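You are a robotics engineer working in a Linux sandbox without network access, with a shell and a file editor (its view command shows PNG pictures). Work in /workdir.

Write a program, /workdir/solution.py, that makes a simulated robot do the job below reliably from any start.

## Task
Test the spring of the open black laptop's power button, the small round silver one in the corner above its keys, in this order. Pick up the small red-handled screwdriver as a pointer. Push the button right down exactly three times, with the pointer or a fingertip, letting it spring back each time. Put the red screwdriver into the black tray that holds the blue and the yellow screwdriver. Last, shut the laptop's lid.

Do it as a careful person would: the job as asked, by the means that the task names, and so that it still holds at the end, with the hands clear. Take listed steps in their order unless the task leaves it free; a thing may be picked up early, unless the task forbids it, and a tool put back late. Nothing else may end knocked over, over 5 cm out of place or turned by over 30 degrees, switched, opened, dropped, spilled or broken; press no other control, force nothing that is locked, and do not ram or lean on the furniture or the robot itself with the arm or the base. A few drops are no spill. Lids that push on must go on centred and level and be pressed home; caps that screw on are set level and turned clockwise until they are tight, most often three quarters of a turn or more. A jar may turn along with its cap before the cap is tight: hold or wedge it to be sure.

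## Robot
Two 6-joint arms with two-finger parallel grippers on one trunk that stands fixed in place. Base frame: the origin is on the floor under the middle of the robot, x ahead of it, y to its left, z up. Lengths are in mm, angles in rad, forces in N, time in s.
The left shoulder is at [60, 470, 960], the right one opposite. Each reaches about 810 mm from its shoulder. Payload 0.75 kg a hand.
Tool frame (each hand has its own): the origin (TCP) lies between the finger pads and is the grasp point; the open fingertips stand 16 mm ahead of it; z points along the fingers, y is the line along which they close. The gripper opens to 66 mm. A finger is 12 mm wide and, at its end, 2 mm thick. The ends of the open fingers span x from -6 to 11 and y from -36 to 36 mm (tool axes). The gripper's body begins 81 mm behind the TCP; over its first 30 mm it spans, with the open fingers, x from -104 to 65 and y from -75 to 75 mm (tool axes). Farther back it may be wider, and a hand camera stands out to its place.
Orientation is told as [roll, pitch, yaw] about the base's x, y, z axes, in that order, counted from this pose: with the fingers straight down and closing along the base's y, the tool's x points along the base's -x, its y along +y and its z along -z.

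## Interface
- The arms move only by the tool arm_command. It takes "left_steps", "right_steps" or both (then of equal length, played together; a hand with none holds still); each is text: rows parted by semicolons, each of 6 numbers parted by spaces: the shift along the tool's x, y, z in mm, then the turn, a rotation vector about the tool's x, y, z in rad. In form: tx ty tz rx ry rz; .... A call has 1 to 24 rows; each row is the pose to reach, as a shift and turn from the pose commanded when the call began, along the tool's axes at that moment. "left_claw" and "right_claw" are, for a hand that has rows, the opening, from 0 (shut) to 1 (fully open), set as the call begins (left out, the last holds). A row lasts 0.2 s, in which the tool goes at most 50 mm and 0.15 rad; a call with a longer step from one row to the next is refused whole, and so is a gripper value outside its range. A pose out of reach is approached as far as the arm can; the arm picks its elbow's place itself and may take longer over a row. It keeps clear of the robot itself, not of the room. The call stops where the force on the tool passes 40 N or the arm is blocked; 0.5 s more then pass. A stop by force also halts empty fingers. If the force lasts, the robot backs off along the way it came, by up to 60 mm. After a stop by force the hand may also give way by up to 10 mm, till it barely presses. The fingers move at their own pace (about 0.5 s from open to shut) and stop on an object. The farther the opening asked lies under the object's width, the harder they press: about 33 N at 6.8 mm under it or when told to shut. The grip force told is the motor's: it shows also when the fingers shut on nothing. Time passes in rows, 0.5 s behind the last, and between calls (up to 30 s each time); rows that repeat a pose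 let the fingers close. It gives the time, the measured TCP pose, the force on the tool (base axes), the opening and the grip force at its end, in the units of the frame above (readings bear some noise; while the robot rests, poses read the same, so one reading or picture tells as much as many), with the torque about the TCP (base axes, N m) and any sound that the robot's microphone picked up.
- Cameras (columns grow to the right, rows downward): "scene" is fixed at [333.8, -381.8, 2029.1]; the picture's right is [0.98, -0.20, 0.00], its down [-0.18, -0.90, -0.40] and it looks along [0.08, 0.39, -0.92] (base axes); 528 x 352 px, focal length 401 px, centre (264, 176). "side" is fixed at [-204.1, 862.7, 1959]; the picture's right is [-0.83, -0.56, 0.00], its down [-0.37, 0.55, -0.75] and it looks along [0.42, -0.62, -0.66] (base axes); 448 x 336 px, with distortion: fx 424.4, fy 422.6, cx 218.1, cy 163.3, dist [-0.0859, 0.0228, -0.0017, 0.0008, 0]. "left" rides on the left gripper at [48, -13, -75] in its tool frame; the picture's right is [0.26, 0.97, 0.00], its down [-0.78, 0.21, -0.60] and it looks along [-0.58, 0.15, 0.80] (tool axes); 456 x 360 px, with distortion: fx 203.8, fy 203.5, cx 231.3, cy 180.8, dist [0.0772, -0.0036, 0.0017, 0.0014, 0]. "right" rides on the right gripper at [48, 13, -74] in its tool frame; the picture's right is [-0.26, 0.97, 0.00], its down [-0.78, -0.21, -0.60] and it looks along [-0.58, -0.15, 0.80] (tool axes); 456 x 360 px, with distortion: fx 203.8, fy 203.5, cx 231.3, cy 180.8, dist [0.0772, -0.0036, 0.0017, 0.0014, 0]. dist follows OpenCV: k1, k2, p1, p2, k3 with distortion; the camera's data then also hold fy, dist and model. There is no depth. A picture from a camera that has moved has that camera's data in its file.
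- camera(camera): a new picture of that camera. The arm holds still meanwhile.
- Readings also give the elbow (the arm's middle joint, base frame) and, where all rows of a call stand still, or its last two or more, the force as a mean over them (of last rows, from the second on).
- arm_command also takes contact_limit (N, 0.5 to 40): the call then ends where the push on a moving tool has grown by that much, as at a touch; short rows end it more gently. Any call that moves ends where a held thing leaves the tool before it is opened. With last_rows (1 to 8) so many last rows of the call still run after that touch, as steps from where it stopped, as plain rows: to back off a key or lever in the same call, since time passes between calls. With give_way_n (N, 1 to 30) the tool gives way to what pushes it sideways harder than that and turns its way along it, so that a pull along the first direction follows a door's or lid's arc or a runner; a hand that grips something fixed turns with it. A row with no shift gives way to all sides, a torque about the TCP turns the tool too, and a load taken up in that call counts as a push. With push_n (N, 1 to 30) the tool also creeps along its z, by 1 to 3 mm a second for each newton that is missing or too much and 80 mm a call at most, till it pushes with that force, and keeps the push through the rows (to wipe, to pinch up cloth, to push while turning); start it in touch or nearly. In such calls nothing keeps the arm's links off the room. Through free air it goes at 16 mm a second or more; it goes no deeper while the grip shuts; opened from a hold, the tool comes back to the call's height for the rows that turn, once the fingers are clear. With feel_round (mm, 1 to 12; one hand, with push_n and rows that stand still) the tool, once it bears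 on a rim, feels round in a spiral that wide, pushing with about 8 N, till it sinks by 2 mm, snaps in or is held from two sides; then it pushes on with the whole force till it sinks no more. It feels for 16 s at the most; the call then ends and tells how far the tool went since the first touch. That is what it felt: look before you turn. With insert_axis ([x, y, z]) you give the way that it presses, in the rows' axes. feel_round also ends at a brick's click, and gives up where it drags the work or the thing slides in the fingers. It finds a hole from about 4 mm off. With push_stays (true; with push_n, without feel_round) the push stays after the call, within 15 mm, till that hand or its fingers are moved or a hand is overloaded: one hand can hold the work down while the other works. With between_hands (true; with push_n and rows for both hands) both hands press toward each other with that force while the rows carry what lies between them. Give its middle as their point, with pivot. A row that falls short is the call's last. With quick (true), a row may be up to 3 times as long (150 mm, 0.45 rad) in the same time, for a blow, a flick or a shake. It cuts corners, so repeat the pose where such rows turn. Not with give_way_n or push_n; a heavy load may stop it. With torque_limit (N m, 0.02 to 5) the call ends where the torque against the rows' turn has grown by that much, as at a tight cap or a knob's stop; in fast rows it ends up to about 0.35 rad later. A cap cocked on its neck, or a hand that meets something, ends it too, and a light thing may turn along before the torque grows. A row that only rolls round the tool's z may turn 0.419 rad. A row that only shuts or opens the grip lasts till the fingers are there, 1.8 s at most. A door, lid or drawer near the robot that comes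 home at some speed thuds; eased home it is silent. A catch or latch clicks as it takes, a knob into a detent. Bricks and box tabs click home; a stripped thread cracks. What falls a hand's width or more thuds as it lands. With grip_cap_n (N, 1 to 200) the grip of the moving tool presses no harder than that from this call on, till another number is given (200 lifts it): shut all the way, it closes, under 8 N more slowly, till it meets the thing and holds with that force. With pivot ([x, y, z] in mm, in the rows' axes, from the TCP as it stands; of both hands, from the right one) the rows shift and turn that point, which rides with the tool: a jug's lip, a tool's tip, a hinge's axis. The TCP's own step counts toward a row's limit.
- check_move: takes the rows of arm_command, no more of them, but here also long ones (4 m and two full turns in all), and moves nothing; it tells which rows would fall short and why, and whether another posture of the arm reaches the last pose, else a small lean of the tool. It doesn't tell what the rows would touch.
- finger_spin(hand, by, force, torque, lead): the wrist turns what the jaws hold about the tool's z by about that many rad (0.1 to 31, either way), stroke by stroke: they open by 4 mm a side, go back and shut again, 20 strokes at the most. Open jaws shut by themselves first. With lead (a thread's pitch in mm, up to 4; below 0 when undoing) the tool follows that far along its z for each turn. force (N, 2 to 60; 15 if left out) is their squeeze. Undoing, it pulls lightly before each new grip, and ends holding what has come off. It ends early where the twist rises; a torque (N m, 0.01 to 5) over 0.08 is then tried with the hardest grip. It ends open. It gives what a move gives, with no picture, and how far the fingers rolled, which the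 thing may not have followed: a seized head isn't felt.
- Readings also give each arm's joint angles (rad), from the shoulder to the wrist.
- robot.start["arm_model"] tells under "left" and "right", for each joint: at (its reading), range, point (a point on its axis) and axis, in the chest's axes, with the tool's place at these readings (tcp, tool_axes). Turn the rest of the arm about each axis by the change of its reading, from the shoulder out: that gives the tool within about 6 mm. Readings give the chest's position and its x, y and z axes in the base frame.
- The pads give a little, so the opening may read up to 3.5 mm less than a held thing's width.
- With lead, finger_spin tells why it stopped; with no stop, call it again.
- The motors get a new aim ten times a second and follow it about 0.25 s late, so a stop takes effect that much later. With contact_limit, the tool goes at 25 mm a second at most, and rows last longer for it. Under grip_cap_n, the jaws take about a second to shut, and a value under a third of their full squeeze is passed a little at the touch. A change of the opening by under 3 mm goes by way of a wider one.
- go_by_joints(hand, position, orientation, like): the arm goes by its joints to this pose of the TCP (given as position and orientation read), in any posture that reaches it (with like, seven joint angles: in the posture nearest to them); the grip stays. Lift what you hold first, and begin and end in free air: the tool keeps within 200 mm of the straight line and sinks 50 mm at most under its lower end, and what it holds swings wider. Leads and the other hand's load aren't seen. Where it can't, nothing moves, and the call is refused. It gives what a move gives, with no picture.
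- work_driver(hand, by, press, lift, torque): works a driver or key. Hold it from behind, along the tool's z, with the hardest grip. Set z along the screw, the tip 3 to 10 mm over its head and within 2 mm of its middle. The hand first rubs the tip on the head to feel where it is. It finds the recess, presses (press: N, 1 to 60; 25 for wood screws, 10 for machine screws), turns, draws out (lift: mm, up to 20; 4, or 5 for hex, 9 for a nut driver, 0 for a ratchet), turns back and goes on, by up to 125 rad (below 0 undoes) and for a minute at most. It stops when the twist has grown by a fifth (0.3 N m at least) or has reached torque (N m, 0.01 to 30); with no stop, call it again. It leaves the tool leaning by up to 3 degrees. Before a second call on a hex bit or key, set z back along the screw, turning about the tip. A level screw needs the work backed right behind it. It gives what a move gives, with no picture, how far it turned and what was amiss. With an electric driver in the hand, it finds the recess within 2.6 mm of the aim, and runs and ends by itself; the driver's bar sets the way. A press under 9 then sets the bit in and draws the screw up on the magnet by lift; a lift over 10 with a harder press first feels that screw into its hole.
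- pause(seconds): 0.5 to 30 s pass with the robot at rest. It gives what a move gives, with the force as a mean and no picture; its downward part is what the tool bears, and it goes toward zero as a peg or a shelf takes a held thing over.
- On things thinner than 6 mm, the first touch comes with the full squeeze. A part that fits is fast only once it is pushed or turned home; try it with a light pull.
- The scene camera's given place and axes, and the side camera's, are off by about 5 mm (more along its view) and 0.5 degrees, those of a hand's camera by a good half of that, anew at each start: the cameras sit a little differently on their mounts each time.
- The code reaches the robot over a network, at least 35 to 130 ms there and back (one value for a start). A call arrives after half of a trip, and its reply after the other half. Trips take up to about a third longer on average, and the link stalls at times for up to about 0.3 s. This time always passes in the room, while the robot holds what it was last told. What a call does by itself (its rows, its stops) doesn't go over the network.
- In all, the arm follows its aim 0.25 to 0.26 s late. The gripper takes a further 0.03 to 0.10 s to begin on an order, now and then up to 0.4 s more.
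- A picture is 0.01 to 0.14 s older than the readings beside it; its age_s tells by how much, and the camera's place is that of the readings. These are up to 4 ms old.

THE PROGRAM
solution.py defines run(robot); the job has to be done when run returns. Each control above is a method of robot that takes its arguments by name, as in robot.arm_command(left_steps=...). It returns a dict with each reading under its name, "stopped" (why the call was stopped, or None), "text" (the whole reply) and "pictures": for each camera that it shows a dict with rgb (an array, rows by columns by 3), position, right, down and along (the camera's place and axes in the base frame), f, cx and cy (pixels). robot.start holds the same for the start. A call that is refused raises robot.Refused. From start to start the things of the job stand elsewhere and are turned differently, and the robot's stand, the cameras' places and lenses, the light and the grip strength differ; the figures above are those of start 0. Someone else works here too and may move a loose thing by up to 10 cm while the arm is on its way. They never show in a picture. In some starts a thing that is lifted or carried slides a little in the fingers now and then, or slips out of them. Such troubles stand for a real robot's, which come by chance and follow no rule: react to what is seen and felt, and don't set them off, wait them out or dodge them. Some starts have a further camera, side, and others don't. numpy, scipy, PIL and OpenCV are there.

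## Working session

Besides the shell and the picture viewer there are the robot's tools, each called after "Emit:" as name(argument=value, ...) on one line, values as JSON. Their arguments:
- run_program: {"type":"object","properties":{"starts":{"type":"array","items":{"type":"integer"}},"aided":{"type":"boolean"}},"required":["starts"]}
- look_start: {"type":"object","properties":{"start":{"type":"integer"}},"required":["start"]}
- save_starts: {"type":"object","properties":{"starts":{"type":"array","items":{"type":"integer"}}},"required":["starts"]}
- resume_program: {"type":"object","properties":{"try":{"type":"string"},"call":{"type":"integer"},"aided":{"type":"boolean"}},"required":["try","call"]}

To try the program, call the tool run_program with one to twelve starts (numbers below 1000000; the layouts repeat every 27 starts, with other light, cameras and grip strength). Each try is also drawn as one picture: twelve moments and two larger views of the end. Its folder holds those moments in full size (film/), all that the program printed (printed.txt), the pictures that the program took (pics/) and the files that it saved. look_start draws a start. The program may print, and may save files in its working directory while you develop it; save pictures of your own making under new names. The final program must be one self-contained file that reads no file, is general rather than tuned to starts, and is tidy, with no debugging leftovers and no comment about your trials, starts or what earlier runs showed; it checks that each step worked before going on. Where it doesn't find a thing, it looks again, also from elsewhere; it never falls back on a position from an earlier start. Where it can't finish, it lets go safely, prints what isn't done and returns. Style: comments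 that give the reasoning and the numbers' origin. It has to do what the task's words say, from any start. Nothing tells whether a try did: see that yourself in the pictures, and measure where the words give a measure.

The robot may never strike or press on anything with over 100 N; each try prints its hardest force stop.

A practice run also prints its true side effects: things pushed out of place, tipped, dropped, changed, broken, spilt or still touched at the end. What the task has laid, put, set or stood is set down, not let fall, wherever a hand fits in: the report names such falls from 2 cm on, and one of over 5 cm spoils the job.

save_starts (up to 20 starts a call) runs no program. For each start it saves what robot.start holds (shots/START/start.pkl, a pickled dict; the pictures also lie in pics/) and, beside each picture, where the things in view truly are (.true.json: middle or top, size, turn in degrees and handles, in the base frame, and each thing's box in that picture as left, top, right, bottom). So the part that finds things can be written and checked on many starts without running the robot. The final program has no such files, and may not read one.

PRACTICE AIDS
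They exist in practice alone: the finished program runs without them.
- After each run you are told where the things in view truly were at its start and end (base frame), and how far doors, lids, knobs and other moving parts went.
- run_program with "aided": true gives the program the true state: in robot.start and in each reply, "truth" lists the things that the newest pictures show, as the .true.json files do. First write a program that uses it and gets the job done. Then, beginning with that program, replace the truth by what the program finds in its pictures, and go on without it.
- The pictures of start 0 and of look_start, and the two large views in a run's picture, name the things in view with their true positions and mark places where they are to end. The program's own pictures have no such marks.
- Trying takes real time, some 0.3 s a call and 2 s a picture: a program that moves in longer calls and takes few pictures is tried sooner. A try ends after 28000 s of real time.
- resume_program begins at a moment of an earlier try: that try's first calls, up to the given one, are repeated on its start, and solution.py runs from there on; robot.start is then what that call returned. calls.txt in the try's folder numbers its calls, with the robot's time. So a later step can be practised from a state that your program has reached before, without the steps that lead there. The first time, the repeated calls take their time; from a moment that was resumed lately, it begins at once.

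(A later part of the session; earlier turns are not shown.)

```bash
cd /workdir && ls && wc -l src/* && cat build.sh && cat src/a_head.py src/b_arm.py
```

```text
__pycache__
build.sh
dev
ed.py
geo.py
ident.py
lv.py
mkresume.py
mont.py
pics
runs
shots
sm.sh
solution.py
src
start0
summ.py
t1.py
t10.py
t11.py
t12.py
t13.py
t14.py
t15.py
t16.py
t17.py
t18.py
t19.py
t2.py
t20.py
t21.py
t22.py
t23.py
t24.py
t25.py
t26.py
t3.py
t4.py
t5.py
t6.py
t7.py
t8.py
t9.py
tr.py
truth.py
v
vl.py
  105 src/a_head.py
  249 src/b_arm.py
   76 src/c_room.py
  158 src/d2_models.py
  207 src/d_view.py
  685 src/e_job.py
   32 src/x_dev.py
   46 src/y_aided.py
 1558 total
#!/bin/bash
cd /workdir
cat src/a_head.py src/b_arm.py src/c_room.py src/d_view.py src/d2_models.py src/e_job.py > /tmp/all.py
if [ "$1" = final ]; then grep -v '#dev$' /tmp/all.py | cat -s > /tmp/final.py; python - <<'PY'
import re
s=open('/tmp/all.py').read()
s=''.join(l for l in s.splitlines(True) if not l.rstrip().endswith('#dev'))
s=re.sub(r'\n\n\n+(    \S)',r'\n\n\1',s); s=re.sub(r'\n{4,}','\n\n\n',s)
open('/workdir/solution.py','w').write(s.rstrip()+'\n')
PY
else cat /tmp/all.py src/x_dev.py > solution.py; fi
python -m py_compile solution.py && wc -l solution.py
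"""Test a laptop's power button with a screwdriver, stow the screwdriver, shut the lid."""

import contextlib
import itertools
from collections import namedtuple

import cv2
import numpy as np
from scipy.spatial.transform import Rotation

# ----------------------------------------------------------------------------
# Sizes of the things (mm), measured on the things themselves
# ----------------------------------------------------------------------------
BENCH_Z = 880.0
# The underside of the lamp that hangs over the bench's front edge.
LAMP_Z = 1500.0

# Screwdriver frame: origin in the middle of the cap's end face, x toward the tip.
DRIVER_LENGTH = 154.0
DRIVER_RADIUS, CAP_RADIUS, SHAFT_RADIUS = 6.3, 5.9, 1.6
CAP_END, BAND_START, BAND_END, NOSE_END = 12.2, 50.3, 89.0, 97.0

# Tray frame: origin on the bench under its middle, x along its length.
TRAY_HALF = np.array([93.0, 58.0])
TRAY_WALL, TRAY_FLOOR, TRAY_HEIGHT = 4.0, 4.0, 39.0

# Laptop frame: origin on the deck under the button's middle, x toward the lid, y along
# the hinge to the left.
DECK_Z = 905.0
DECK_X, DECK_Y = (-200.0, 24.0), (-31.0, 276.0)
BUTTON_RADIUS, BUTTON_TOP = 6.1, 2.0
KEY_PITCH = 19.05
HINGE = np.array([18.4, 0.0, 5.0])
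LID_LENGTH, LID_FRONT, LID_BACK = 220.0, -2.0, 6.0
LID_OPEN = np.radians(85.3)
# In the lid's frame, see lid_frame().
SCREEN_CORNER = np.array([-14.2, -20.2, LID_FRONT])

X_AXIS, Y_AXIS, UP = np.eye(3)


class Trouble(Exception):
    """A step cannot be finished."""


class Setback(Trouble):
    """A step has gone wrong in a way that a fresh start may mend."""


# ----------------------------------------------------------------------------
# Poses are 4 x 4 matrices
# ----------------------------------------------------------------------------
def turn(x=0.0, y=0.0, z=0.0):
    """The rotation matrix of a rotation vector."""
    return Rotation.from_rotvec([x, y, z]).as_matrix()


def pose(place=(0.0, 0.0, 0.0), axes=None):
    result = np.eye(4)
    result[:3, 3] = place
    if axes is not None:
        result[:3, :3] = axes
    return result


def apply(frame, points):
    return np.asarray(points, float) @ frame[:3, :3].T + frame[:3, 3]


def shifted(frame, shift):
    return pose(frame[:3, 3] + shift, frame[:3, :3])


def backed(tool, distance):
    """A tool pose drawn back along its fingers."""
    return shifted(tool, -distance * tool[:3, 2])


def heading(frame):
    return np.arctan2(frame[1, 0], frame[0, 0])


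def flat(x, y, z, yaw):
    return pose((x, y, z), turn(z=yaw))


def levelled(frame, point=(0, 0, 0)):
    """A frame made level by turning it about one of its own points."""
    return flat(*apply(frame, point), heading(frame)) @ pose(np.negative(point))


def angle_between(a, b):
    return Rotation.from_matrix(a[:3, :3].T @ b[:3, :3]).magnitude()


def wrap(angle):
    return (angle + np.pi) % (2 * np.pi) - np.pi


def unit(vector):
    return np.asarray(vector, float) / np.linalg.norm(vector, axis=-1, keepdims=True)


inverse = np.linalg.inv


# ----------------------------------------------------------------------------
# The arms
# ----------------------------------------------------------------------------
FINGERS_DOWN = np.diag([-1.0, 1.0, -1.0])
FINGERTIP = 16.0
FULL_GAP = 66.0

# Links as robot.start["arm_model"] gives them. Joints: waist, shoulder, elbow, forearm
# roll, wrist pitch, hand roll.
UPPER_ARM = np.array([60.0, 0.0, 300.0])
FOREARM, HAND = 300.0, 199.7
WRIST_TO_TOOL = turn(y=-np.pi / 2) @ FINGERS_DOWN
# Shoulder to wrist is 606 mm at full stretch; near that the force readings blow up.
REACH = 583.0
# The joints' ranges less a margin; the wrist pitch also keeps off its singularity at 0.
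JOINT_LOW = np.array([-2.9, -1.7, 0.1, -2.8, 0.28, -2.98])
JOINT_HIGH = np.array([2.9, 1.17, 3.0, 2.8, 2.1, 2.98])
# Friction: how far a joint's aim must lead it to move it down or up its range (rad),
# measured by stepping each joint to and fro. The shoulder's 0.038 is 2 cm at the tool.
LEAD_FALLING = np.array([-0.003, -0.038, -0.001, 0.001, -0.006, -0.006])
LEAD_RISING = np.array([0.002, 0.000, 0.014, 0.009, 0.004, 0.004])
DEAD_BAND = LEAD_RISING[1] - LEAD_FALLING[1]
# N mm/rad: how the force reading grows with the shoulder's lead.
SHOULDER_STIFFNESS = 110e3


def eased(count):
    """Shares of a way, in `count` steps that set off and end gently."""
    return 0.5 - 0.5 * np.cos(np.linspace(0, np.pi, count + 1)[1:])


class Arm:
    """One arm, steered joint by joint so that each joint's friction is allowed for."""

    def __init__(self, link, side):
        self.link, self.side = link, side
        model = link.reading["arm_model"][side]
        self.shoulder = np.add(link.reading["chest position"], model["point"][1])
        # The left arm counts its three roll joints the other way round.
        mirror = np.sign(model["axis"][0][2])
        self.signs = np.array([mirror, 1, 1, mirror, 1, mirror])
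        self.aim = self.joints
        self.bias = np.zeros(6)
        self.holding = False

    @property
    def tool(self):
        reading = self.link.reading
        axes = Rotation.from_euler("xyz", reading[self.side + "_orientation"]).as_matrix()
        return pose(reading[self.side + "_position"], axes @ FINGERS_DOWN)

    @property
    def joints(self):
        return np.delete(self.link.reading[self.side + "_joint angles"], 2) * self.signs

    @property
    def gap(self):
        return self.link.reading[self.side + "_finger_gap"]

    def forward(self, q):
        axes = turn(z=q[0]) @ turn(y=q[1])
        elbow = self.shoulder + axes @ UPPER_ARM
        axes = axes @ turn(y=q[2] - np.pi / 2)
        wrist = elbow + FOREARM * axes[:, 0]
        axes = axes @ turn(x=q[3]) @ turn(y=q[4]) @ turn(x=q[5]) @ WRIST_TO_TOOL
        return pose(wrist + HAND * axes[:, 2], axes)

    def stretch(self, tool):
        return np.linalg.norm(tool[:3, 3] - HAND * tool[:3, 2] - self.shoulder)

    def solve(self, tool, near=None):
        """Joint angles for a tool pose, elbow up; a pose too far off is drawn in."""
        wrist = tool[:3, 3] - HAND * tool[:3, 2] - self.shoulder
        span = min(np.linalg.norm(wrist), REACH + 12)
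        upper = np.linalg.norm(UPPER_ARM)
        rise = np.arctan2(wrist[2], np.hypot(wrist[0], wrist[1]))
        at_shoulder = np.arccos((upper**2 + span**2 - FOREARM**2) / (2 * upper * span))
        at_wrist = np.arccos((FOREARM**2 + span**2 - upper**2) / (2 * FOREARM * span))
        waist, dip = np.arctan2(wrist[1], wrist[0]), at_wrist - rise
        shoulder = np.arctan2(UPPER_ARM[2], UPPER_ARM[0]) - rise - at_shoulder
        rest = (turn(z=waist) @ turn(y=dip)).T @ tool[:3, :3] @ WRIST_TO_TOOL.T
        q = np.array([waist, shoulder, dip + np.pi / 2 - shoulder,
                      np.arctan2(rest[1, 0], -rest[2, 0]),
                      np.arccos(np.clip(rest[0, 0], -1, 1)),
                      np.arctan2(rest[0, 1], rest[0, 2])])
        return q if near is None else near + wrap(q - near)

    def leeway(self, tool, near=None):
        """How far (rad) each joint is from the end of its range at a tool pose."""
        q = self.solve(tool, near)
        return np.minimum(q - JOINT_LOW, JOINT_HIGH - q)

    def reaches(self, tool, near=None):
        return self.stretch(tool) <= REACH and self.leeway(tool, near).min() > 0

    def within_reach(self, tool):
        """The pose itself, or the nearest one toward the shoulder that the arm reaches."""
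        return shifted(tool, 1.2 * max(0, self.stretch(tool) - REACH) * self.inward(tool))

    def inward(self, tool):
        return unit((self.shoulder - tool[:3, 3]) * (1, 1, 0))

    def line(self, goal, step):
        """Joint angles that take the tool straight to a near goal, at about `step` mm a row."""
        start, end = self.joints, self.solve(goal, self.joints)
        origin = self.forward(start)[:3, 3]
        count = max(np.linalg.norm(goal[:3, 3] - origin) / step, np.abs(end - start).max() / 0.08)
        path = []
        for share in eased(int(count) + 2):
            between = start + share * (end - start)
            place = origin + share * (goal[:3, 3] - origin)
            path.append(self.solve(pose(place, self.forward(between)[:3, :3]), between))
        return path

    def sweep(self, start, end, step=25.0):
        """Joint angles that go evenly from start to end: no limit or singularity lies between."""
        distance = np.linalg.norm(self.forward(end)[:3, 3] - self.forward(start)[:3, 3])
        count = max(distance / step, np.abs(end - start).max() / 0.09)
        return [start + share * (end - start) for share in eased(int(count) + 2)]

    def move(self, goal, step=15.0, gap=None):
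        """Go straight to a near tool pose through free air."""
        for _ in range(3):
            if self.follow(self.line(goal, step), gap):
                return
        raise Setback(f"the {self.side} arm is held up on its way")

    def follow(self, path, gap=None, touching=False):
        """Lead the joints along a path. False if the robot stopped on the way."""
        start = previous = self.joints
        lead, aims = self.aim - start, []
        for q in path:
            # The lead changes sides within a few mrad of a reversal; a joint that is to
            # stay put keeps the lead it has.
            lead = np.clip(lead + 10 * (q - previous),
                           LEAD_FALLING + self.bias, LEAD_RISING + self.bias)
            aims.append(q + lead)
            previous = q
        arrived = self.send(aims, gap)
        if arrived and not touching:
            # What is left over after a free move is sag, which the next move makes up for.
            moved = np.abs(path[-1] - start) > 0.004
            self.bias = np.clip(self.bias + 0.4 * moved * (path[-1] - self.joints), -0.03, 0.03)
        return arrived

    def send(self, aims, gap=None):
        """Give the motors these aims, cut into rows and calls that the robot accepts."""
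        rows, previous = [], self.aim
        for q in aims:
            a, b = self.forward(previous), self.forward(q)
            parts = int(max(np.linalg.norm(b[:3, 3] - a[:3, 3]) / 40, angle_between(a, b) / 0.11)) + 1
            rows += [previous + (q - previous) * k / parts for k in range(1, parts + 1)]
            previous = q
        rows.append(previous)
        for first in range(0, len(rows), 20):
            batch = rows[first:first + 20]
            origin = inverse(self.forward(self.aim))
            steps = [origin @ self.forward(q) for q in batch]
            steps = [np.r_[s[:3, 3], Rotation.from_matrix(s[:3, :3]).as_rotvec()] for s in steps]
            order = {self.side + "_steps": "; ".join(" ".join(f"{v:.5f}" for v in s) for s in steps)}
            if gap is not None and first == 0:
                order[self.side + "_claw"] = gap / FULL_GAP
            reply = self.link.call("arm_command", **order)
            cut_short = bool(reply["stopped"]) or "out of reach" in reply["text"]
            # After a stop the robot takes up the pose that it has got to as its command.
            self.aim = self.joints if cut_short else batch[-1]
            self.check_grip()
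            if cut_short:
                return False
        return True

    def check_grip(self):
        # The handle reads 12 mm; on the shaft or on nothing the fingers shut further.
        if self.holding and self.gap < 8:
            self.holding = False
            raise Setback("the red screwdriver has slipped out of the fingers")

    def set_gap(self, gap):
        # A stop by force halts the fingers, but it also takes the push off them.
        for _ in range(3):
            if self.send([self.aim] * 3, gap):
                return

    @property
    def lever(self):
        return np.linalg.norm((self.tool[:3, 3] - self.shoulder)[:2])

    @property
    def stiffness(self):
        """The push (N) for each mm that a stroke's aim lies beyond what the tool touches."""
        return SHOULDER_STIFFNESS / self.lever**2

    def stroke(self, rise, step=3.0):
        """Move the aim up (or down, below 0) by the shoulder alone.

        The bench is about level with the shoulder, so this stroke is all but vertical, and
        it is soft: 0.2 to 0.5 N a millimetre.
        """
        count = int(abs(rise) / step) + 1
        change = np.array([0, -rise / self.lever, 0, 0, 0, 0])
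        return self.send([self.aim + change * k / count for k in range(1, count + 1)])

    def held_up(self):
        """How far (mm) the tool stays above where a free downward stroke would have left it."""
        free = self.joints
        free[1] = self.aim[1] - self.bias[1] - LEAD_RISING[1]
        return self.tool[2, 3] - self.forward(free)[2, 3]

    def touch_down(self, limit, firm=4.5, step=4.0):
        """Lower the tool until it is held up by `firm` mm. False if it meets nothing."""
        floor = self.tool[2, 3] - limit
        while self.held_up() < firm:
            # After a lift the aim first has to cross the shoulder's dead band.
            slack = min(self.held_up() + 4, 0)
            if self.tool[2, 3] < floor or not self.stroke(slack - step, step=2.0):
                return False
            note("   stroke", self.tool[2, 3], self.held_up(), self.link.clicks, self.link.reading[self.side + "_force"])  #dev
        return True

    def ease(self):
        """Take the push off what the tool touches; the shoulder's friction keeps it there."""
        self.stroke(self.held_up() + self.lever * DEAD_BAND / 2, step=6.0)

    def lift(self, height, step=6.0):
        """Take the tool straight up off what it touches, without the dip of an ordinary move."""
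        goal = self.tool[2, 3] + height
        slack = self.held_up() + self.lever * DEAD_BAND
        self.stroke(height + max(slack, 0), step)
        for _ in range(3):
            if self.tool[2, 3] < goal - 4:
                self.stroke(goal - self.tool[2, 3] + 1)


class Link:
    """The robot, its latest readings and the clicks that it has heard."""

    def __init__(self, robot):
        self.robot, self.reading = robot, dict(robot.start)
        self.clicks = 0

    def call(self, control, **order):
        reply = getattr(self.robot, control)(**order)
        self.reading.update(reply)
        for line in reply["text"].splitlines():
            if line.startswith("heard"):
                self.clicks += line.count("click")
        return reply
```

```bash
cd /workdir && cat src/c_room.py src/d_view.py
```

```text
# ----------------------------------------------------------------------------
# Clearance between the hand and the things on the bench
# ----------------------------------------------------------------------------
def hand_outline(gap):
    """Points on the hand's outline in the tool frame, taken from pictures of it."""
    points = []
    # Each finger widens from its tip to 27 mm either way and 27 mm thick.
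    for share in np.linspace(0, 1, 6):
        depth, width, thick = FINGERTIP - 64 * share, 6 + 21 * share, 2 + 25 * share
        points += [(x * width, y * (gap / 2 + thick), depth) for x in (-1, 0, 1) for y in (-1, 1)]
    # The fingers' rail, the hand camera, the bracket opposite it, and the wrist.
    points += itertools.product((-27, 22), np.linspace(-77, 77, 7), (-76, -100))
    points += itertools.product((45, 65), (-24, 0, 24), (-70, -92))
    points += itertools.product((-60, -90, -116), (-24, 24), (-97, -135))
    points += itertools.product((-38, 38), (-38, 38), (-140, -180, -225))
    return np.array(points, float)


def driver_outline(first=0.0):
    """Points along the screwdriver's axis in its own frame."""
    return np.outer(np.linspace(first, DRIVER_LENGTH, 10), (1, 0, 0))


def box_distance(points, frame, low, high):
    local = apply(inverse(frame), points)
    beyond = np.maximum(np.subtract(low, local), local - np.asarray(high))
    return (np.linalg.norm(np.maximum(beyond, 0), axis=1) + np.minimum(beyond.max(axis=1), 0)).min()


def lid_frame(laptop, angle):
    """Origin on the hinge, -x out along the lid, z out of the lid's back."""
    return laptop @ pose(HINGE, turn(y=angle))


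def laptop_distance(points, laptop, lid_angle=LID_OPEN):
    base = box_distance(points, laptop, (DECK_X[0], DECK_Y[0], -25), (DECK_X[1], DECK_Y[1], 0))
    lid = box_distance(points, lid_frame(laptop, lid_angle),
                       (-LID_LENGTH, DECK_Y[0], LID_FRONT), (0, DECK_Y[1], LID_BACK))
    return min(base, lid)


def tray_distance(points, tray):
    """Distance to the tray's walls, taken 5 mm higher for scraps that lie on the rim."""
    (x, y), top = TRAY_HALF, TRAY_HEIGHT + 5
    walls = [((-x, -y, 0), (x, -y + TRAY_WALL, top)), ((-x, y - TRAY_WALL, 0), (x, y, top)),
             ((-x, -y, 0), (-x + TRAY_WALL, y, top)), ((x - TRAY_WALL, -y, 0), (x, y, top))]
    return min(box_distance(points, tray, low, high) for low, high in walls)


def grip_frame(station, pitch=0.0, roll=0.0, skew=0.0):
    """The tool's pose in the frame of a lying screwdriver, for a grip `station` mm from the cap.

    Without skew the cap is on the hand camera's side. The shut fingers' lowest corner
    (6 mm along, 8 mm across) is on the bench.
    """
    axes = turn(z=skew) @ turn(x=roll) @ turn(y=pitch) @ FINGERS_DOWN
    depth = (DRIVER_RADIUS - 6 * abs(axes[2, 0]) - 8 * abs(axes[2, 1])) / -axes[2, 2]
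    return pose((station, 0, 0), axes) @ pose((0, 0, depth - FINGERTIP))


def cap_lowest(driver):
    """The lowest point of the cap's rim: what touches the button."""
    axis = driver[:3, 0]
    return driver[:3, 3] - (DRIVER_RADIUS - 0.5) * unit(UP - axis * axis[2])


def pointer_axes(azimuth, dip, roll):
    """Tool axes for fingers that point `dip` below level, cap side down, rolled about themselves."""
    return turn(z=azimuth) @ turn(y=dip - np.pi / 2) @ FINGERS_DOWN @ turn(z=roll)


def pointing(axes, held, target):
    """The tool pose with these axes that puts the cap of the held screwdriver on the target."""
    return pose(target - cap_lowest(pose(axes=axes) @ held), axes)


# ----------------------------------------------------------------------------
# Pictures
# ----------------------------------------------------------------------------
# Corners of a finger's two convex parts, in the tool frame with y counted from its pad.
FINGER_PARTS = (
    ((5, 1, 15), (-5, 1, 15), (5, 2, 15), (21, 6, -44), (21, 22, -44), (-27, 7, -44),
     (-27, 27, -44), (-27, 8, -66)),
    ((22, 8, -44), (23, 30, -44), (25, 25, -52), (16, 42, -56), (10, 45, -60), (-27, 27, -44),
     (-27, 8, -70), (20, 6, -70), (-27, 60, -70)))


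class View:
    """A picture, its camera and the colour measures that the models are matched against."""

    def __init__(self, picture, on_hand=False):
        self.on_hand = on_hand
        axes = np.transpose([picture[key] for key in ("right", "down", "along")])
        self.frame = pose(picture["position"], axes)
        self.place = self.frame[:3, 3]
        self.focal = (picture["f"], picture.get("fy", picture["f"]))
        self.centre = (picture["cx"], picture["cy"])
        self.dist = [float(k) for k in picture.get("dist", np.zeros(5))]
        rgb = np.asarray(picture["rgb"], np.float32)
        r, g, b = np.moveaxis(rgb, 2, 0)
        # "red" is weighted so that the wooden bench reads about 0 under any colour cast.
        # "pale" is high for silver and white, and low for wood, colours and black.
        self.measures = {"light": (r + g + b) / 3, "red": r - g - 0.7 * np.maximum(g - b, 0),
                         "pale": 1.5 * rgb.min(axis=2) - 0.5 * rgb.max(axis=2),
                         "blue": b - r, "yellow": g - b}
        self.hidden = np.zeros(r.shape, np.uint8)
        self.blurred = {}

    def pixels(self, poses, points):
        """Columns and rows (poses x points) of a model's points; -99 outside the lens' field."""
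        to_camera = (inverse(self.frame) @ poses).astype(np.float32)
        points = np.column_stack([points, np.ones(len(points))]).astype(np.float32).T
        depth = np.maximum(to_camera[:, 2] @ points, 1e-3)
        x, y = to_camera[:, 0] @ points / depth, to_camera[:, 1] @ points / depth
        square = np.minimum(x * x + y * y, 9)
        k1, k2, p1, p2, k3 = self.dist
        gain = 1 + square * (k1 + square * (k2 + square * k3)) + 2 * (p1 * y + p2 * x)
        column = self.focal[0] * (x * gain + p2 * square) + self.centre[0]
        row = self.focal[1] * (y * gain + p1 * square) + self.centre[1]
        column[square >= 9] = -99
        return column, row

    def pixel_size(self, point):
        """The width (mm) that one pixel covers at a point."""
        return np.linalg.norm(point - self.place) / self.focal[0]

    def shows(self, point, margin):
        """Whether any of the bench within `margin` of a point is in the picture."""
        spots = [(x, y, 0) for x in (-margin, 0, margin) for y in (-margin, 0, margin)]
        return not np.isnan(self.sample("light", 0.7, pose(point)[None], spots)).all()

    def sample(self, measure, blur, poses, points):
        """A measure at a model's points (poses x points); NaN where the picture lacks them."""
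        if (measure, blur) not in self.blurred:
            image = cv2.GaussianBlur(self.measures[measure], (0, 0), blur)
            self.blurred[measure, blur] = np.where(self.hidden, np.float32(np.nan), image)
        return cv2.remap(self.blurred[measure, blur], *self.pixels(poses, points), cv2.INTER_LINEAR,
                         borderMode=cv2.BORDER_CONSTANT, borderValue=np.nan)

    def hide(self, frame, points, margin=3):
        """Leave out what lies within the outline of these points."""
        corners = np.vstack(self.pixels(frame[None], points)).T
        corners = corners[corners[:, 0] != -99].round().astype(np.int32)
        if len(corners) > 2:
            hull = cv2.convexHull(corners)
            cv2.fillConvexPoly(self.hidden, hull, 1)
            cv2.polylines(self.hidden, [hull], True, 1, 2 * margin)
            self.blurred.clear()

    def hide_fingers(self, tool, gap):
        for side, part in itertools.product((-1, 1), FINGER_PARTS):
            self.hide(tool, np.add(part, (0, gap / 2, 0)) * (1, side, 1))

    def hide_driver(self, driver):
        for first, last, radius in ((0, NOSE_END, DRIVER_RADIUS), (NOSE_END, DRIVER_LENGTH, 2)):
            self.hide(driver, [(x, radius * np.cos(a), radius * np.sin(a))
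                               for x in (first, last) for a in np.arange(12) * np.pi / 6])

    def hide_arm(self, arm):
        tool = arm.tool
        joints = [arm.shoulder, np.array(arm.link.reading[arm.side + "_elbow"]),
                  backed(tool, HAND)[:3, 3], backed(tool, 60)[:3, 3]]
        cube = 40 * np.array(list(itertools.product((-1, 1), repeat=3)))
        for a, b in zip(joints, joints[1:]):
            self.hide(pose(), np.vstack([a + cube, b + cube]), 1)
        self.hide(tool, hand_outline(arm.gap), 1)


Pair = namedtuple("Pair", "weight measure contrast high low choices")


class Cues:
    """What a thing should look like from one place: pairs of points that differ in a measure.

    `grain` is the coarseness in pixels: a coarse model is found from farther off, a fine
    one is more exact. `pardon` (0 to 1) is how far it is forgiven that parts are hidden.
    """

    def __init__(self, view, model, frame, grain, pardon=0.0):
        self.view, self.blur, self.pardon, self.pairs = view, 0.7 * grain, pardon, []
        self.eye = apply(inverse(frame), view.place)
        self.step = grain / view.focal[0]
        model(self)

    def add(self, weight, measure, contrast, high, low, choices=1):
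        """The measure is higher at `high` than at `low`; by `contrast`, it counts half.

        With several `choices`, the points fall into so many groups, of which the best counts.
        """
        self.pairs.append(Pair(weight, measure, contrast, high, low, choices))

    def edge(self, weight, measure, contrast, points, along, rising, choices=1):
        """An edge through points, running `along`; the measure is higher on the `rising` side."""
        rays = points - self.eye
        across = unit(np.cross(along, rays))
        across *= np.sign(np.sum(across * rising, axis=1, keepdims=True))
        across *= self.step * np.linalg.norm(rays, axis=1, keepdims=True)
        self.add(weight, measure, contrast, points + across, points - across, choices)

    def agreement(self, pair, poses):
        """How well (-1 to 1) a cue holds, by pose and choice, and the share of it that is hidden."""
        values = self.view.sample(pair.measure, self.blur, poses, np.vstack([pair.high, pair.low]))
        rise = np.subtract(*np.hsplit(values, 2))
        hidden, rise = np.isnan(rise).mean(axis=1), np.nan_to_num(rise)
        return (rise / (np.abs(rise) + pair.contrast)).reshape(len(poses), pair.choices, -1).mean(axis=2), hidden

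    def parts(self, poses):  #dev
        return np.array([self.agreement(pair, poses)[0].max(axis=1) for pair in self.pairs])  #dev

    def score(self, poses):
        total = weight = 0
        for pair in self.pairs:
            agreement, hidden = self.agreement(pair, poses)
            total += pair.weight * agreement.max(axis=1)
            weight += pair.weight * (1 - self.pardon * hidden)
        return total / weight


def refine(view, model, guess, spread, grains=(4, 2, 1), pivot=(0, 0, 0), pardon=0.0):
    """The pose near a guess at which a model fits the picture best, and its score.

    `spread` is the guess' uncertainty along and about its own axes (mm, degrees). The search
    is a differential evolution, which gets over the false fits of repeating patterns.
    """
    random = np.random.default_rng(0)
    scale = np.array(spread) * np.repeat((1, np.pi / 180), 3)

    def poses(steps):
        moves = np.tile(np.eye(4), (len(steps), 1, 1))
        moves[:, :3, :3] = Rotation.from_rotvec(steps[:, 3:] * scale[3:]).as_matrix()
        moves[:, :3, 3] = steps[:, :3] * scale[:3] + pivot - moves[:, :3, :3] @ pivot
        return guess @ moves

    def merit(steps):
        return cues.score(poses(steps)) / (1 + 0.008 * np.sum(steps**2, axis=1))

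    size, best = 80, guess
    steps = 1.2 * random.normal(size=(4000, 6))
    for grain in grains:
        cues = Cues(view, model, best, grain, pardon)
        merits = merit(steps)
        order = np.argsort(-merits)[:size]
        steps, merits = steps[order], merits[order]
        for _ in range(40):
            leaders = np.argsort(-merits)[random.integers(size // 5, size=size)]
            a, b = random.integers(size, size=(2, size))
            trials = steps + random.uniform(0.4, 1, (size, 1)) * (steps[leaders] - steps + steps[a] - steps[b])
            gained = merit(trials)
            better = gained > merits
            steps[better], merits[better] = trials[better], gained[better]
        best = poses(steps[[merits.argmax()]])[0]
        # The next, finer model starts round the survivors, and once more round the guess.
        steps = np.vstack([steps[merits.argmax()], 0.3 * random.normal(size=(10 * size, 6)),
                           np.repeat(steps, 10, axis=0) + 0.15 * random.normal(size=(10 * size, 6))])
    return best, cues.score(best[None])[0]


def search(view, thing, guess, reach=150):
    """The best fit of a level thing whose middle is within `reach` of a guess, and its score."""
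    # A hand camera may be tilted by some degrees against its reading, so that things seem
    # to lie higher or lower than they do. A fixed one is off by half a degree.
    tilt, rises = (3, (-18, 0, 18)) if view.on_hand else (0.5, (0,))
    lattice = np.arange(-50, 50, thing.step) + thing.step / 2
    shifts = np.array([pose((x, y, z)) for x in lattice for y in lattice for z in rises])
    tiles = np.arange(50 - reach, reach, 100)
    finds = []
    # Tile by tile, since a thing looks different from near by and from far off.
    for shift in itertools.product(tiles, tiles, [0]):
        middle = apply(guess, thing.middle) * (1, 1, 0) + thing.height * UP + shift
        if np.any(np.abs(middle - WORK_MIDDLE) > WORK_HALF) or not view.shows(middle, margin=50):
            continue
        grain = max(1, round(0.8 * thing.step / view.pixel_size(middle)))
        best = []
        for yaw in heading(guess) + np.radians(thing.yaws):
            centred = flat(*middle, yaw) @ inverse(pose(thing.middle))
            scores = Cues(view, thing.model, centred, grain).score(shifts @ centred)
            best.append((scores.max(), shifts[scores.argmax()] @ centred, grain))
        finds.append(max(best, key=lambda find: find[0]))
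    finds.sort(key=lambda find: -find[0])
    fits = [refine(view, thing.model, frame, (thing.step, thing.step, 3 * tilt, tilt, tilt, 5),
                   (grain, (grain + 1) / 2, 1), thing.middle) for _, frame, grain in finds[:4]]
    return max(fits, key=lambda fit: fit[1], default=(guess, 0))
```

```bash
cd /workdir && cat src/d2_models.py src/x_dev.py
```

```text
# ----------------------------------------------------------------------------
# What the things look like
# ----------------------------------------------------------------------------
def driver_model(cues, held=False):
    """A silver cap, a black grip, a red band and a bright shaft."""
    facing = unit(cues.eye * (0, 1, 1))
    side = np.cross(X_AXIS, facing)

    def flanks(first, last, radius, sign=1):
        outward = np.repeat([side, -side], 8, axis=0)
        stations = np.tile(np.linspace(first, last, 8), 2)
        return np.outer(stations, X_AXIS) + radius * outward, X_AXIS, -sign * outward

    def ring(station, radius, sign=1):
        angles = np.linspace(-0.9, 0.9, 7)
        outward = np.outer(np.cos(angles), facing) + np.outer(np.sin(angles), side)
        return station * X_AXIS + radius * outward, np.cross(X_AXIS, outward), sign * X_AXIS

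    cues.edge(3, "red", 25, *flanks(BAND_START + 3, BAND_END - 5, DRIVER_RADIUS))
    cues.edge(1, "red", 25, *ring(BAND_START, DRIVER_RADIUS))
    cues.edge(1, "red", 25, *ring(BAND_END, DRIVER_RADIUS, -1))
    cues.edge(1, "light", 30, *ring(CAP_END, DRIVER_RADIUS, -1))
    cues.edge(3 if held else 1, "pale", 20, *flanks(2, CAP_END - 1, CAP_RADIUS))
    grip = flanks(CAP_END + 3, BAND_START - 3, DRIVER_RADIUS, -1)
    shaft = flanks(NOSE_END + 6, DRIVER_LENGTH - 10, SHAFT_RADIUS)
    if held:
        cues.edge(1, "pale", 20, *shaft)
        cues.edge(1, "pale", 20, *ring(DRIVER_LENGTH - 2, 0.3, -1))
    else:
        # On wood the black grip stands out, on black the shaft.
        cues.edge(2, "light", 30, np.vstack([grip[0], shaft[0]]), X_AXIS, np.vstack([grip[2], shaft[2]]), 2)


def held_model(cues):
    driver_model(cues, held=True)


def box_edges(eye, frame, low, high, wanted):
    """Points on some edges of a box, with the edges' directions and the ways out from them.

    `wanted` picks an edge by its way out and by how many of its two faces the eye sees.
    """
    eye, bounds, found = apply(inverse(frame), eye), np.array([low, high], float), []
    for run, (a, b) in enumerate(((1, 2), (0, 2), (0, 1))):
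        for i, j in itertools.product((0, 1), repeat=2):
            point, out = bounds[0] + 3, np.zeros(3)
            point[[a, b]], out[[a, b]] = (bounds[i, a], bounds[j, b]), (2 * i - 1, 2 * j - 1)
            while wanted(out, np.sum(out * (eye - point) > 0)) and point[run] < high[run] - 2:
                found.append((point.copy(), np.eye(3)[run], out))
                # About evenly spaced in the picture.
                point[run] += min(14, 0.04 * np.linalg.norm(point - eye))
    points, along, outward = np.transpose(found, (1, 0, 2)) @ frame[:3, :3].T
    return points + frame[:3, 3], along, outward


def on_outline(_, faces):
    return faces == 1


def walls_model(cues):
    """A black box on the wooden bench; its rim is grey, and lighter than the walls inside."""
    outer = (*-TRAY_HALF, 0), (*TRAY_HALF, TRAY_HEIGHT)
    inner = (*TRAY_WALL - TRAY_HALF, 0), (*TRAY_HALF - TRAY_WALL, TRAY_HEIGHT)
    cues.edge(2, "light", 30, *box_edges(cues.eye, pose(), *outer, on_outline))
    points, along, outward = box_edges(cues.eye, pose(), *outer, lambda out, _: out[2] > 0)
    cues.edge(1, "yellow", 10, points, along, outward * (1, 1, 0))
    points, along, outward = box_edges(cues.eye, pose(), *inner, lambda out, faces: out[2] > 0 and faces == 1)
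    cues.edge(1, "light", 15, points, along, outward * (1, 1, 0))


def tray_model(cues):
    walls_model(cues)
    bands_model(cues)


LANES = np.arange(-45.0, 46, 3)


def bands_model(cues):
    """A blue and a yellow band, each in some lane along the tray's floor."""
    middles = np.array([(x, y, TRAY_FLOOR + DRIVER_RADIUS) for y in LANES for x in (-14, -14, 0, 0, 14, 14)])
    beside = middles + np.tile([(0, 13, 0), (0, -13, 0)], (len(middles) // 2, 1))
    for colour in ("blue", "yellow"):
        cues.add(1, colour, 20, middles, beside, len(LANES))


def free_lane(view, tray):
    """Where across the tray the fingers have the most room between its walls and contents."""
    cues = Cues(view, bands_model, tray, 2)
    taken = [LANES[cues.agreement(pair, tray[None])[0].argmax()] for pair in cues.pairs]
    # The fingers widen upward: at the rim's height they need 12 mm more than at the floor.
    room = [np.abs(LANES - lane) - DRIVER_RADIUS for lane in taken]
    room.append(TRAY_HALF[1] - TRAY_WALL - 12 - np.abs(LANES))
    note("lanes", taken)  #dev
    return LANES[np.min(room, axis=0).argmax()]


# The keys' letters, row by row from the right; "-" and "'" lie off the lattice.
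LETTERS = np.delete([(-20.2 - 19.15 * row, 34.3 + KEY_PITCH * column - 5.05 * row, 1.2)
                     for row in range(4) for column in range(2 * (row == 3), 12)], [1, 25], axis=0)


def letters_model(cues):
    """White letters on black keys."""
    marks = LETTERS
    if cues.step * np.linalg.norm(cues.eye) < 1.5:
        # Where a letter covers many pixels it takes several probes; near ones count double.
        near = np.vstack([LETTERS, LETTERS[LETTERS[:, 1] < 100]])
        marks = np.vstack([near + (x, y, 0) for x in (-2.7, 0, 2.7) for y in (-1, 1)])
    for axis in (X_AXIS, Y_AXIS):
        between = axis * KEY_PITCH / 2
        cues.add(1, "light", 40, np.vstack([marks, marks]), np.vstack([marks + between, marks - between]))


def corner_model(cues):
    """The round button, lighter than the deck, and what lies round it.

    The letters repeat every 19 mm; the keyboard's dark right edge and the screen's corner
    tell which of them is which.
    """
    letters_model(cues)
    angles = np.arange(24) * np.pi / 12
    outward = np.column_stack([np.cos(angles), np.sin(angles), 0 * angles])
    rim = BUTTON_RADIUS * outward + np.outer(np.where(outward @ cues.eye < 0, 1.8, 0.7), UP)
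    cues.edge(1.5, "light", 10, rim, np.cross(UP, outward), -outward)
    cues.edge(0.5, "yellow", 6, rim, np.cross(UP, outward), -outward)
    key_edges = [(x - 19 * row, 21.9 - 5.1 * row, 1.2) for row in range(4) for x in (-28, -24, -20, -16)]
    cues.edge(0.5, "light", 10, np.array(key_edges), X_AXIS, Y_AXIS)
    lid = lid_frame(pose(), LID_OPEN)
    side = apply(lid, SCREEN_CORNER - np.outer(np.linspace(3, 60, 12), X_AXIS))
    foot = apply(lid, SCREEN_CORNER + np.outer(np.linspace(3, 30, 8), Y_AXIS))
    cues.edge(0.6, "light", 8, side, lid[:3, 0], -lid[:3, 1])
    cues.edge(0.4, "light", 8, foot, lid[:3, 1], lid[:3, 0])


def laptop_model(cues):
    """For finding the laptop from afar: the letters, and the screen behind them."""
    letters_model(cues)
    cues.edge(0.7, "light", 30, *box_edges(cues.eye, lid_frame(pose(), LID_OPEN), *LID_BOX, on_outline))


LID_BOX = (-LID_LENGTH, DECK_Y[0], LID_FRONT), (0, DECK_Y[1], LID_BACK)

# model, enough: what is searched for, and the score that tells it from look-alikes.
# detail, plain, pardon: the same for a close look, in which the fingers hide much of it.
# middle, height, yaws, step: the point that is searched for, and the search's lattice.
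Thing = namedtuple("Thing", "name model enough detail plain pardon middle height yaws step")
DRIVER = Thing("the red screwdriver", driver_model, 0.52, driver_model, 0.4, 0,
               (45, 0, 0), BENCH_Z + DRIVER_RADIUS, range(0, 360, 12), 6.25)
TRAY = Thing("the tray", tray_model, 0.48, walls_model, 0.26, 0.8,
             (0, 0, 0), BENCH_Z, range(-90, 90, 10), 10)
LAPTOP = Thing("the laptop", laptop_model, 0.3, corner_model, 0.3, 0.35,
               (-50, 123, 0), DECK_Z, range(-39, 40, 3), 5)
# The part of the bench that the right arm can work on, and spots to look at in a search.
WORK_MIDDLE, WORK_HALF = np.array([550, -150, BENCH_Z]), np.array([260, 560, 100])
LOOKOUTS = [(x, y, BENCH_Z) for x, y in ((400, -280), (590, -450), (400, 20), (420, -520), (590, -180))]


import pickle, traceback
np.set_printoptions(precision=1, suppress=True, linewidth=200)
LOG = []
def fmt(v):
    if isinstance(v, (float, np.floating)): return "%.2f" % v
    if isinstance(v, tuple): return "(" + " ".join(map(fmt, v)) + ")"
    return str(v)
def note(*a):
    with open("notes.txt", "a") as f: print("[%d]" % (len(LOG) - 1), *map(fmt, a), file=f)
def keep(tag, **data):
    LOG[-1][2].setdefault("kept", []).append((tag, data))
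def state(arm, goal):
    r = arm.link.reading
    return "t=%.0f at %s err %s ang %.1f qerr %s bias %s F %s gap %.1f" % (r["clock"], arm.tool[:3, 3], arm.tool[:3, 3] - goal[:3, 3], np.degrees(angle_between(arm.tool, goal)),
        np.round(1000 * wrap(arm.joints - arm.solve(goal))).astype(int), np.round(1000 * arm.bias).astype(int), r[arm.side + "_force"], arm.gap)
class Spy:
    def __init__(s, robot):
        s.robot, s.start, s.Refused = robot, robot.start, robot.Refused
        LOG.append(("start", {}, dict(robot.start)))
    def __getattr__(s, name):
        def call(**kw):
            j = s.__dict__.get("job")
            if j: LOG[-1][2]["snap"] = dict({k: getattr(j, k) for k in ("laptop", "tray", "driver", "held", "lane", "presses", "lid_angle")},
                arms={a.side: (a.aim.copy(), a.bias.copy(), a.holding) for a in (j.left, j.right)})
            o = getattr(s.robot, name)(**kw)
            LOG.append((name, kw, dict(o)))
            extra = [l for l in o["text"].splitlines() if l.startswith("heard") or "reach" in l]
            if o.get("stopped") or extra: note("   !!", o.get("stopped"), extra)
            return o
        return call
```

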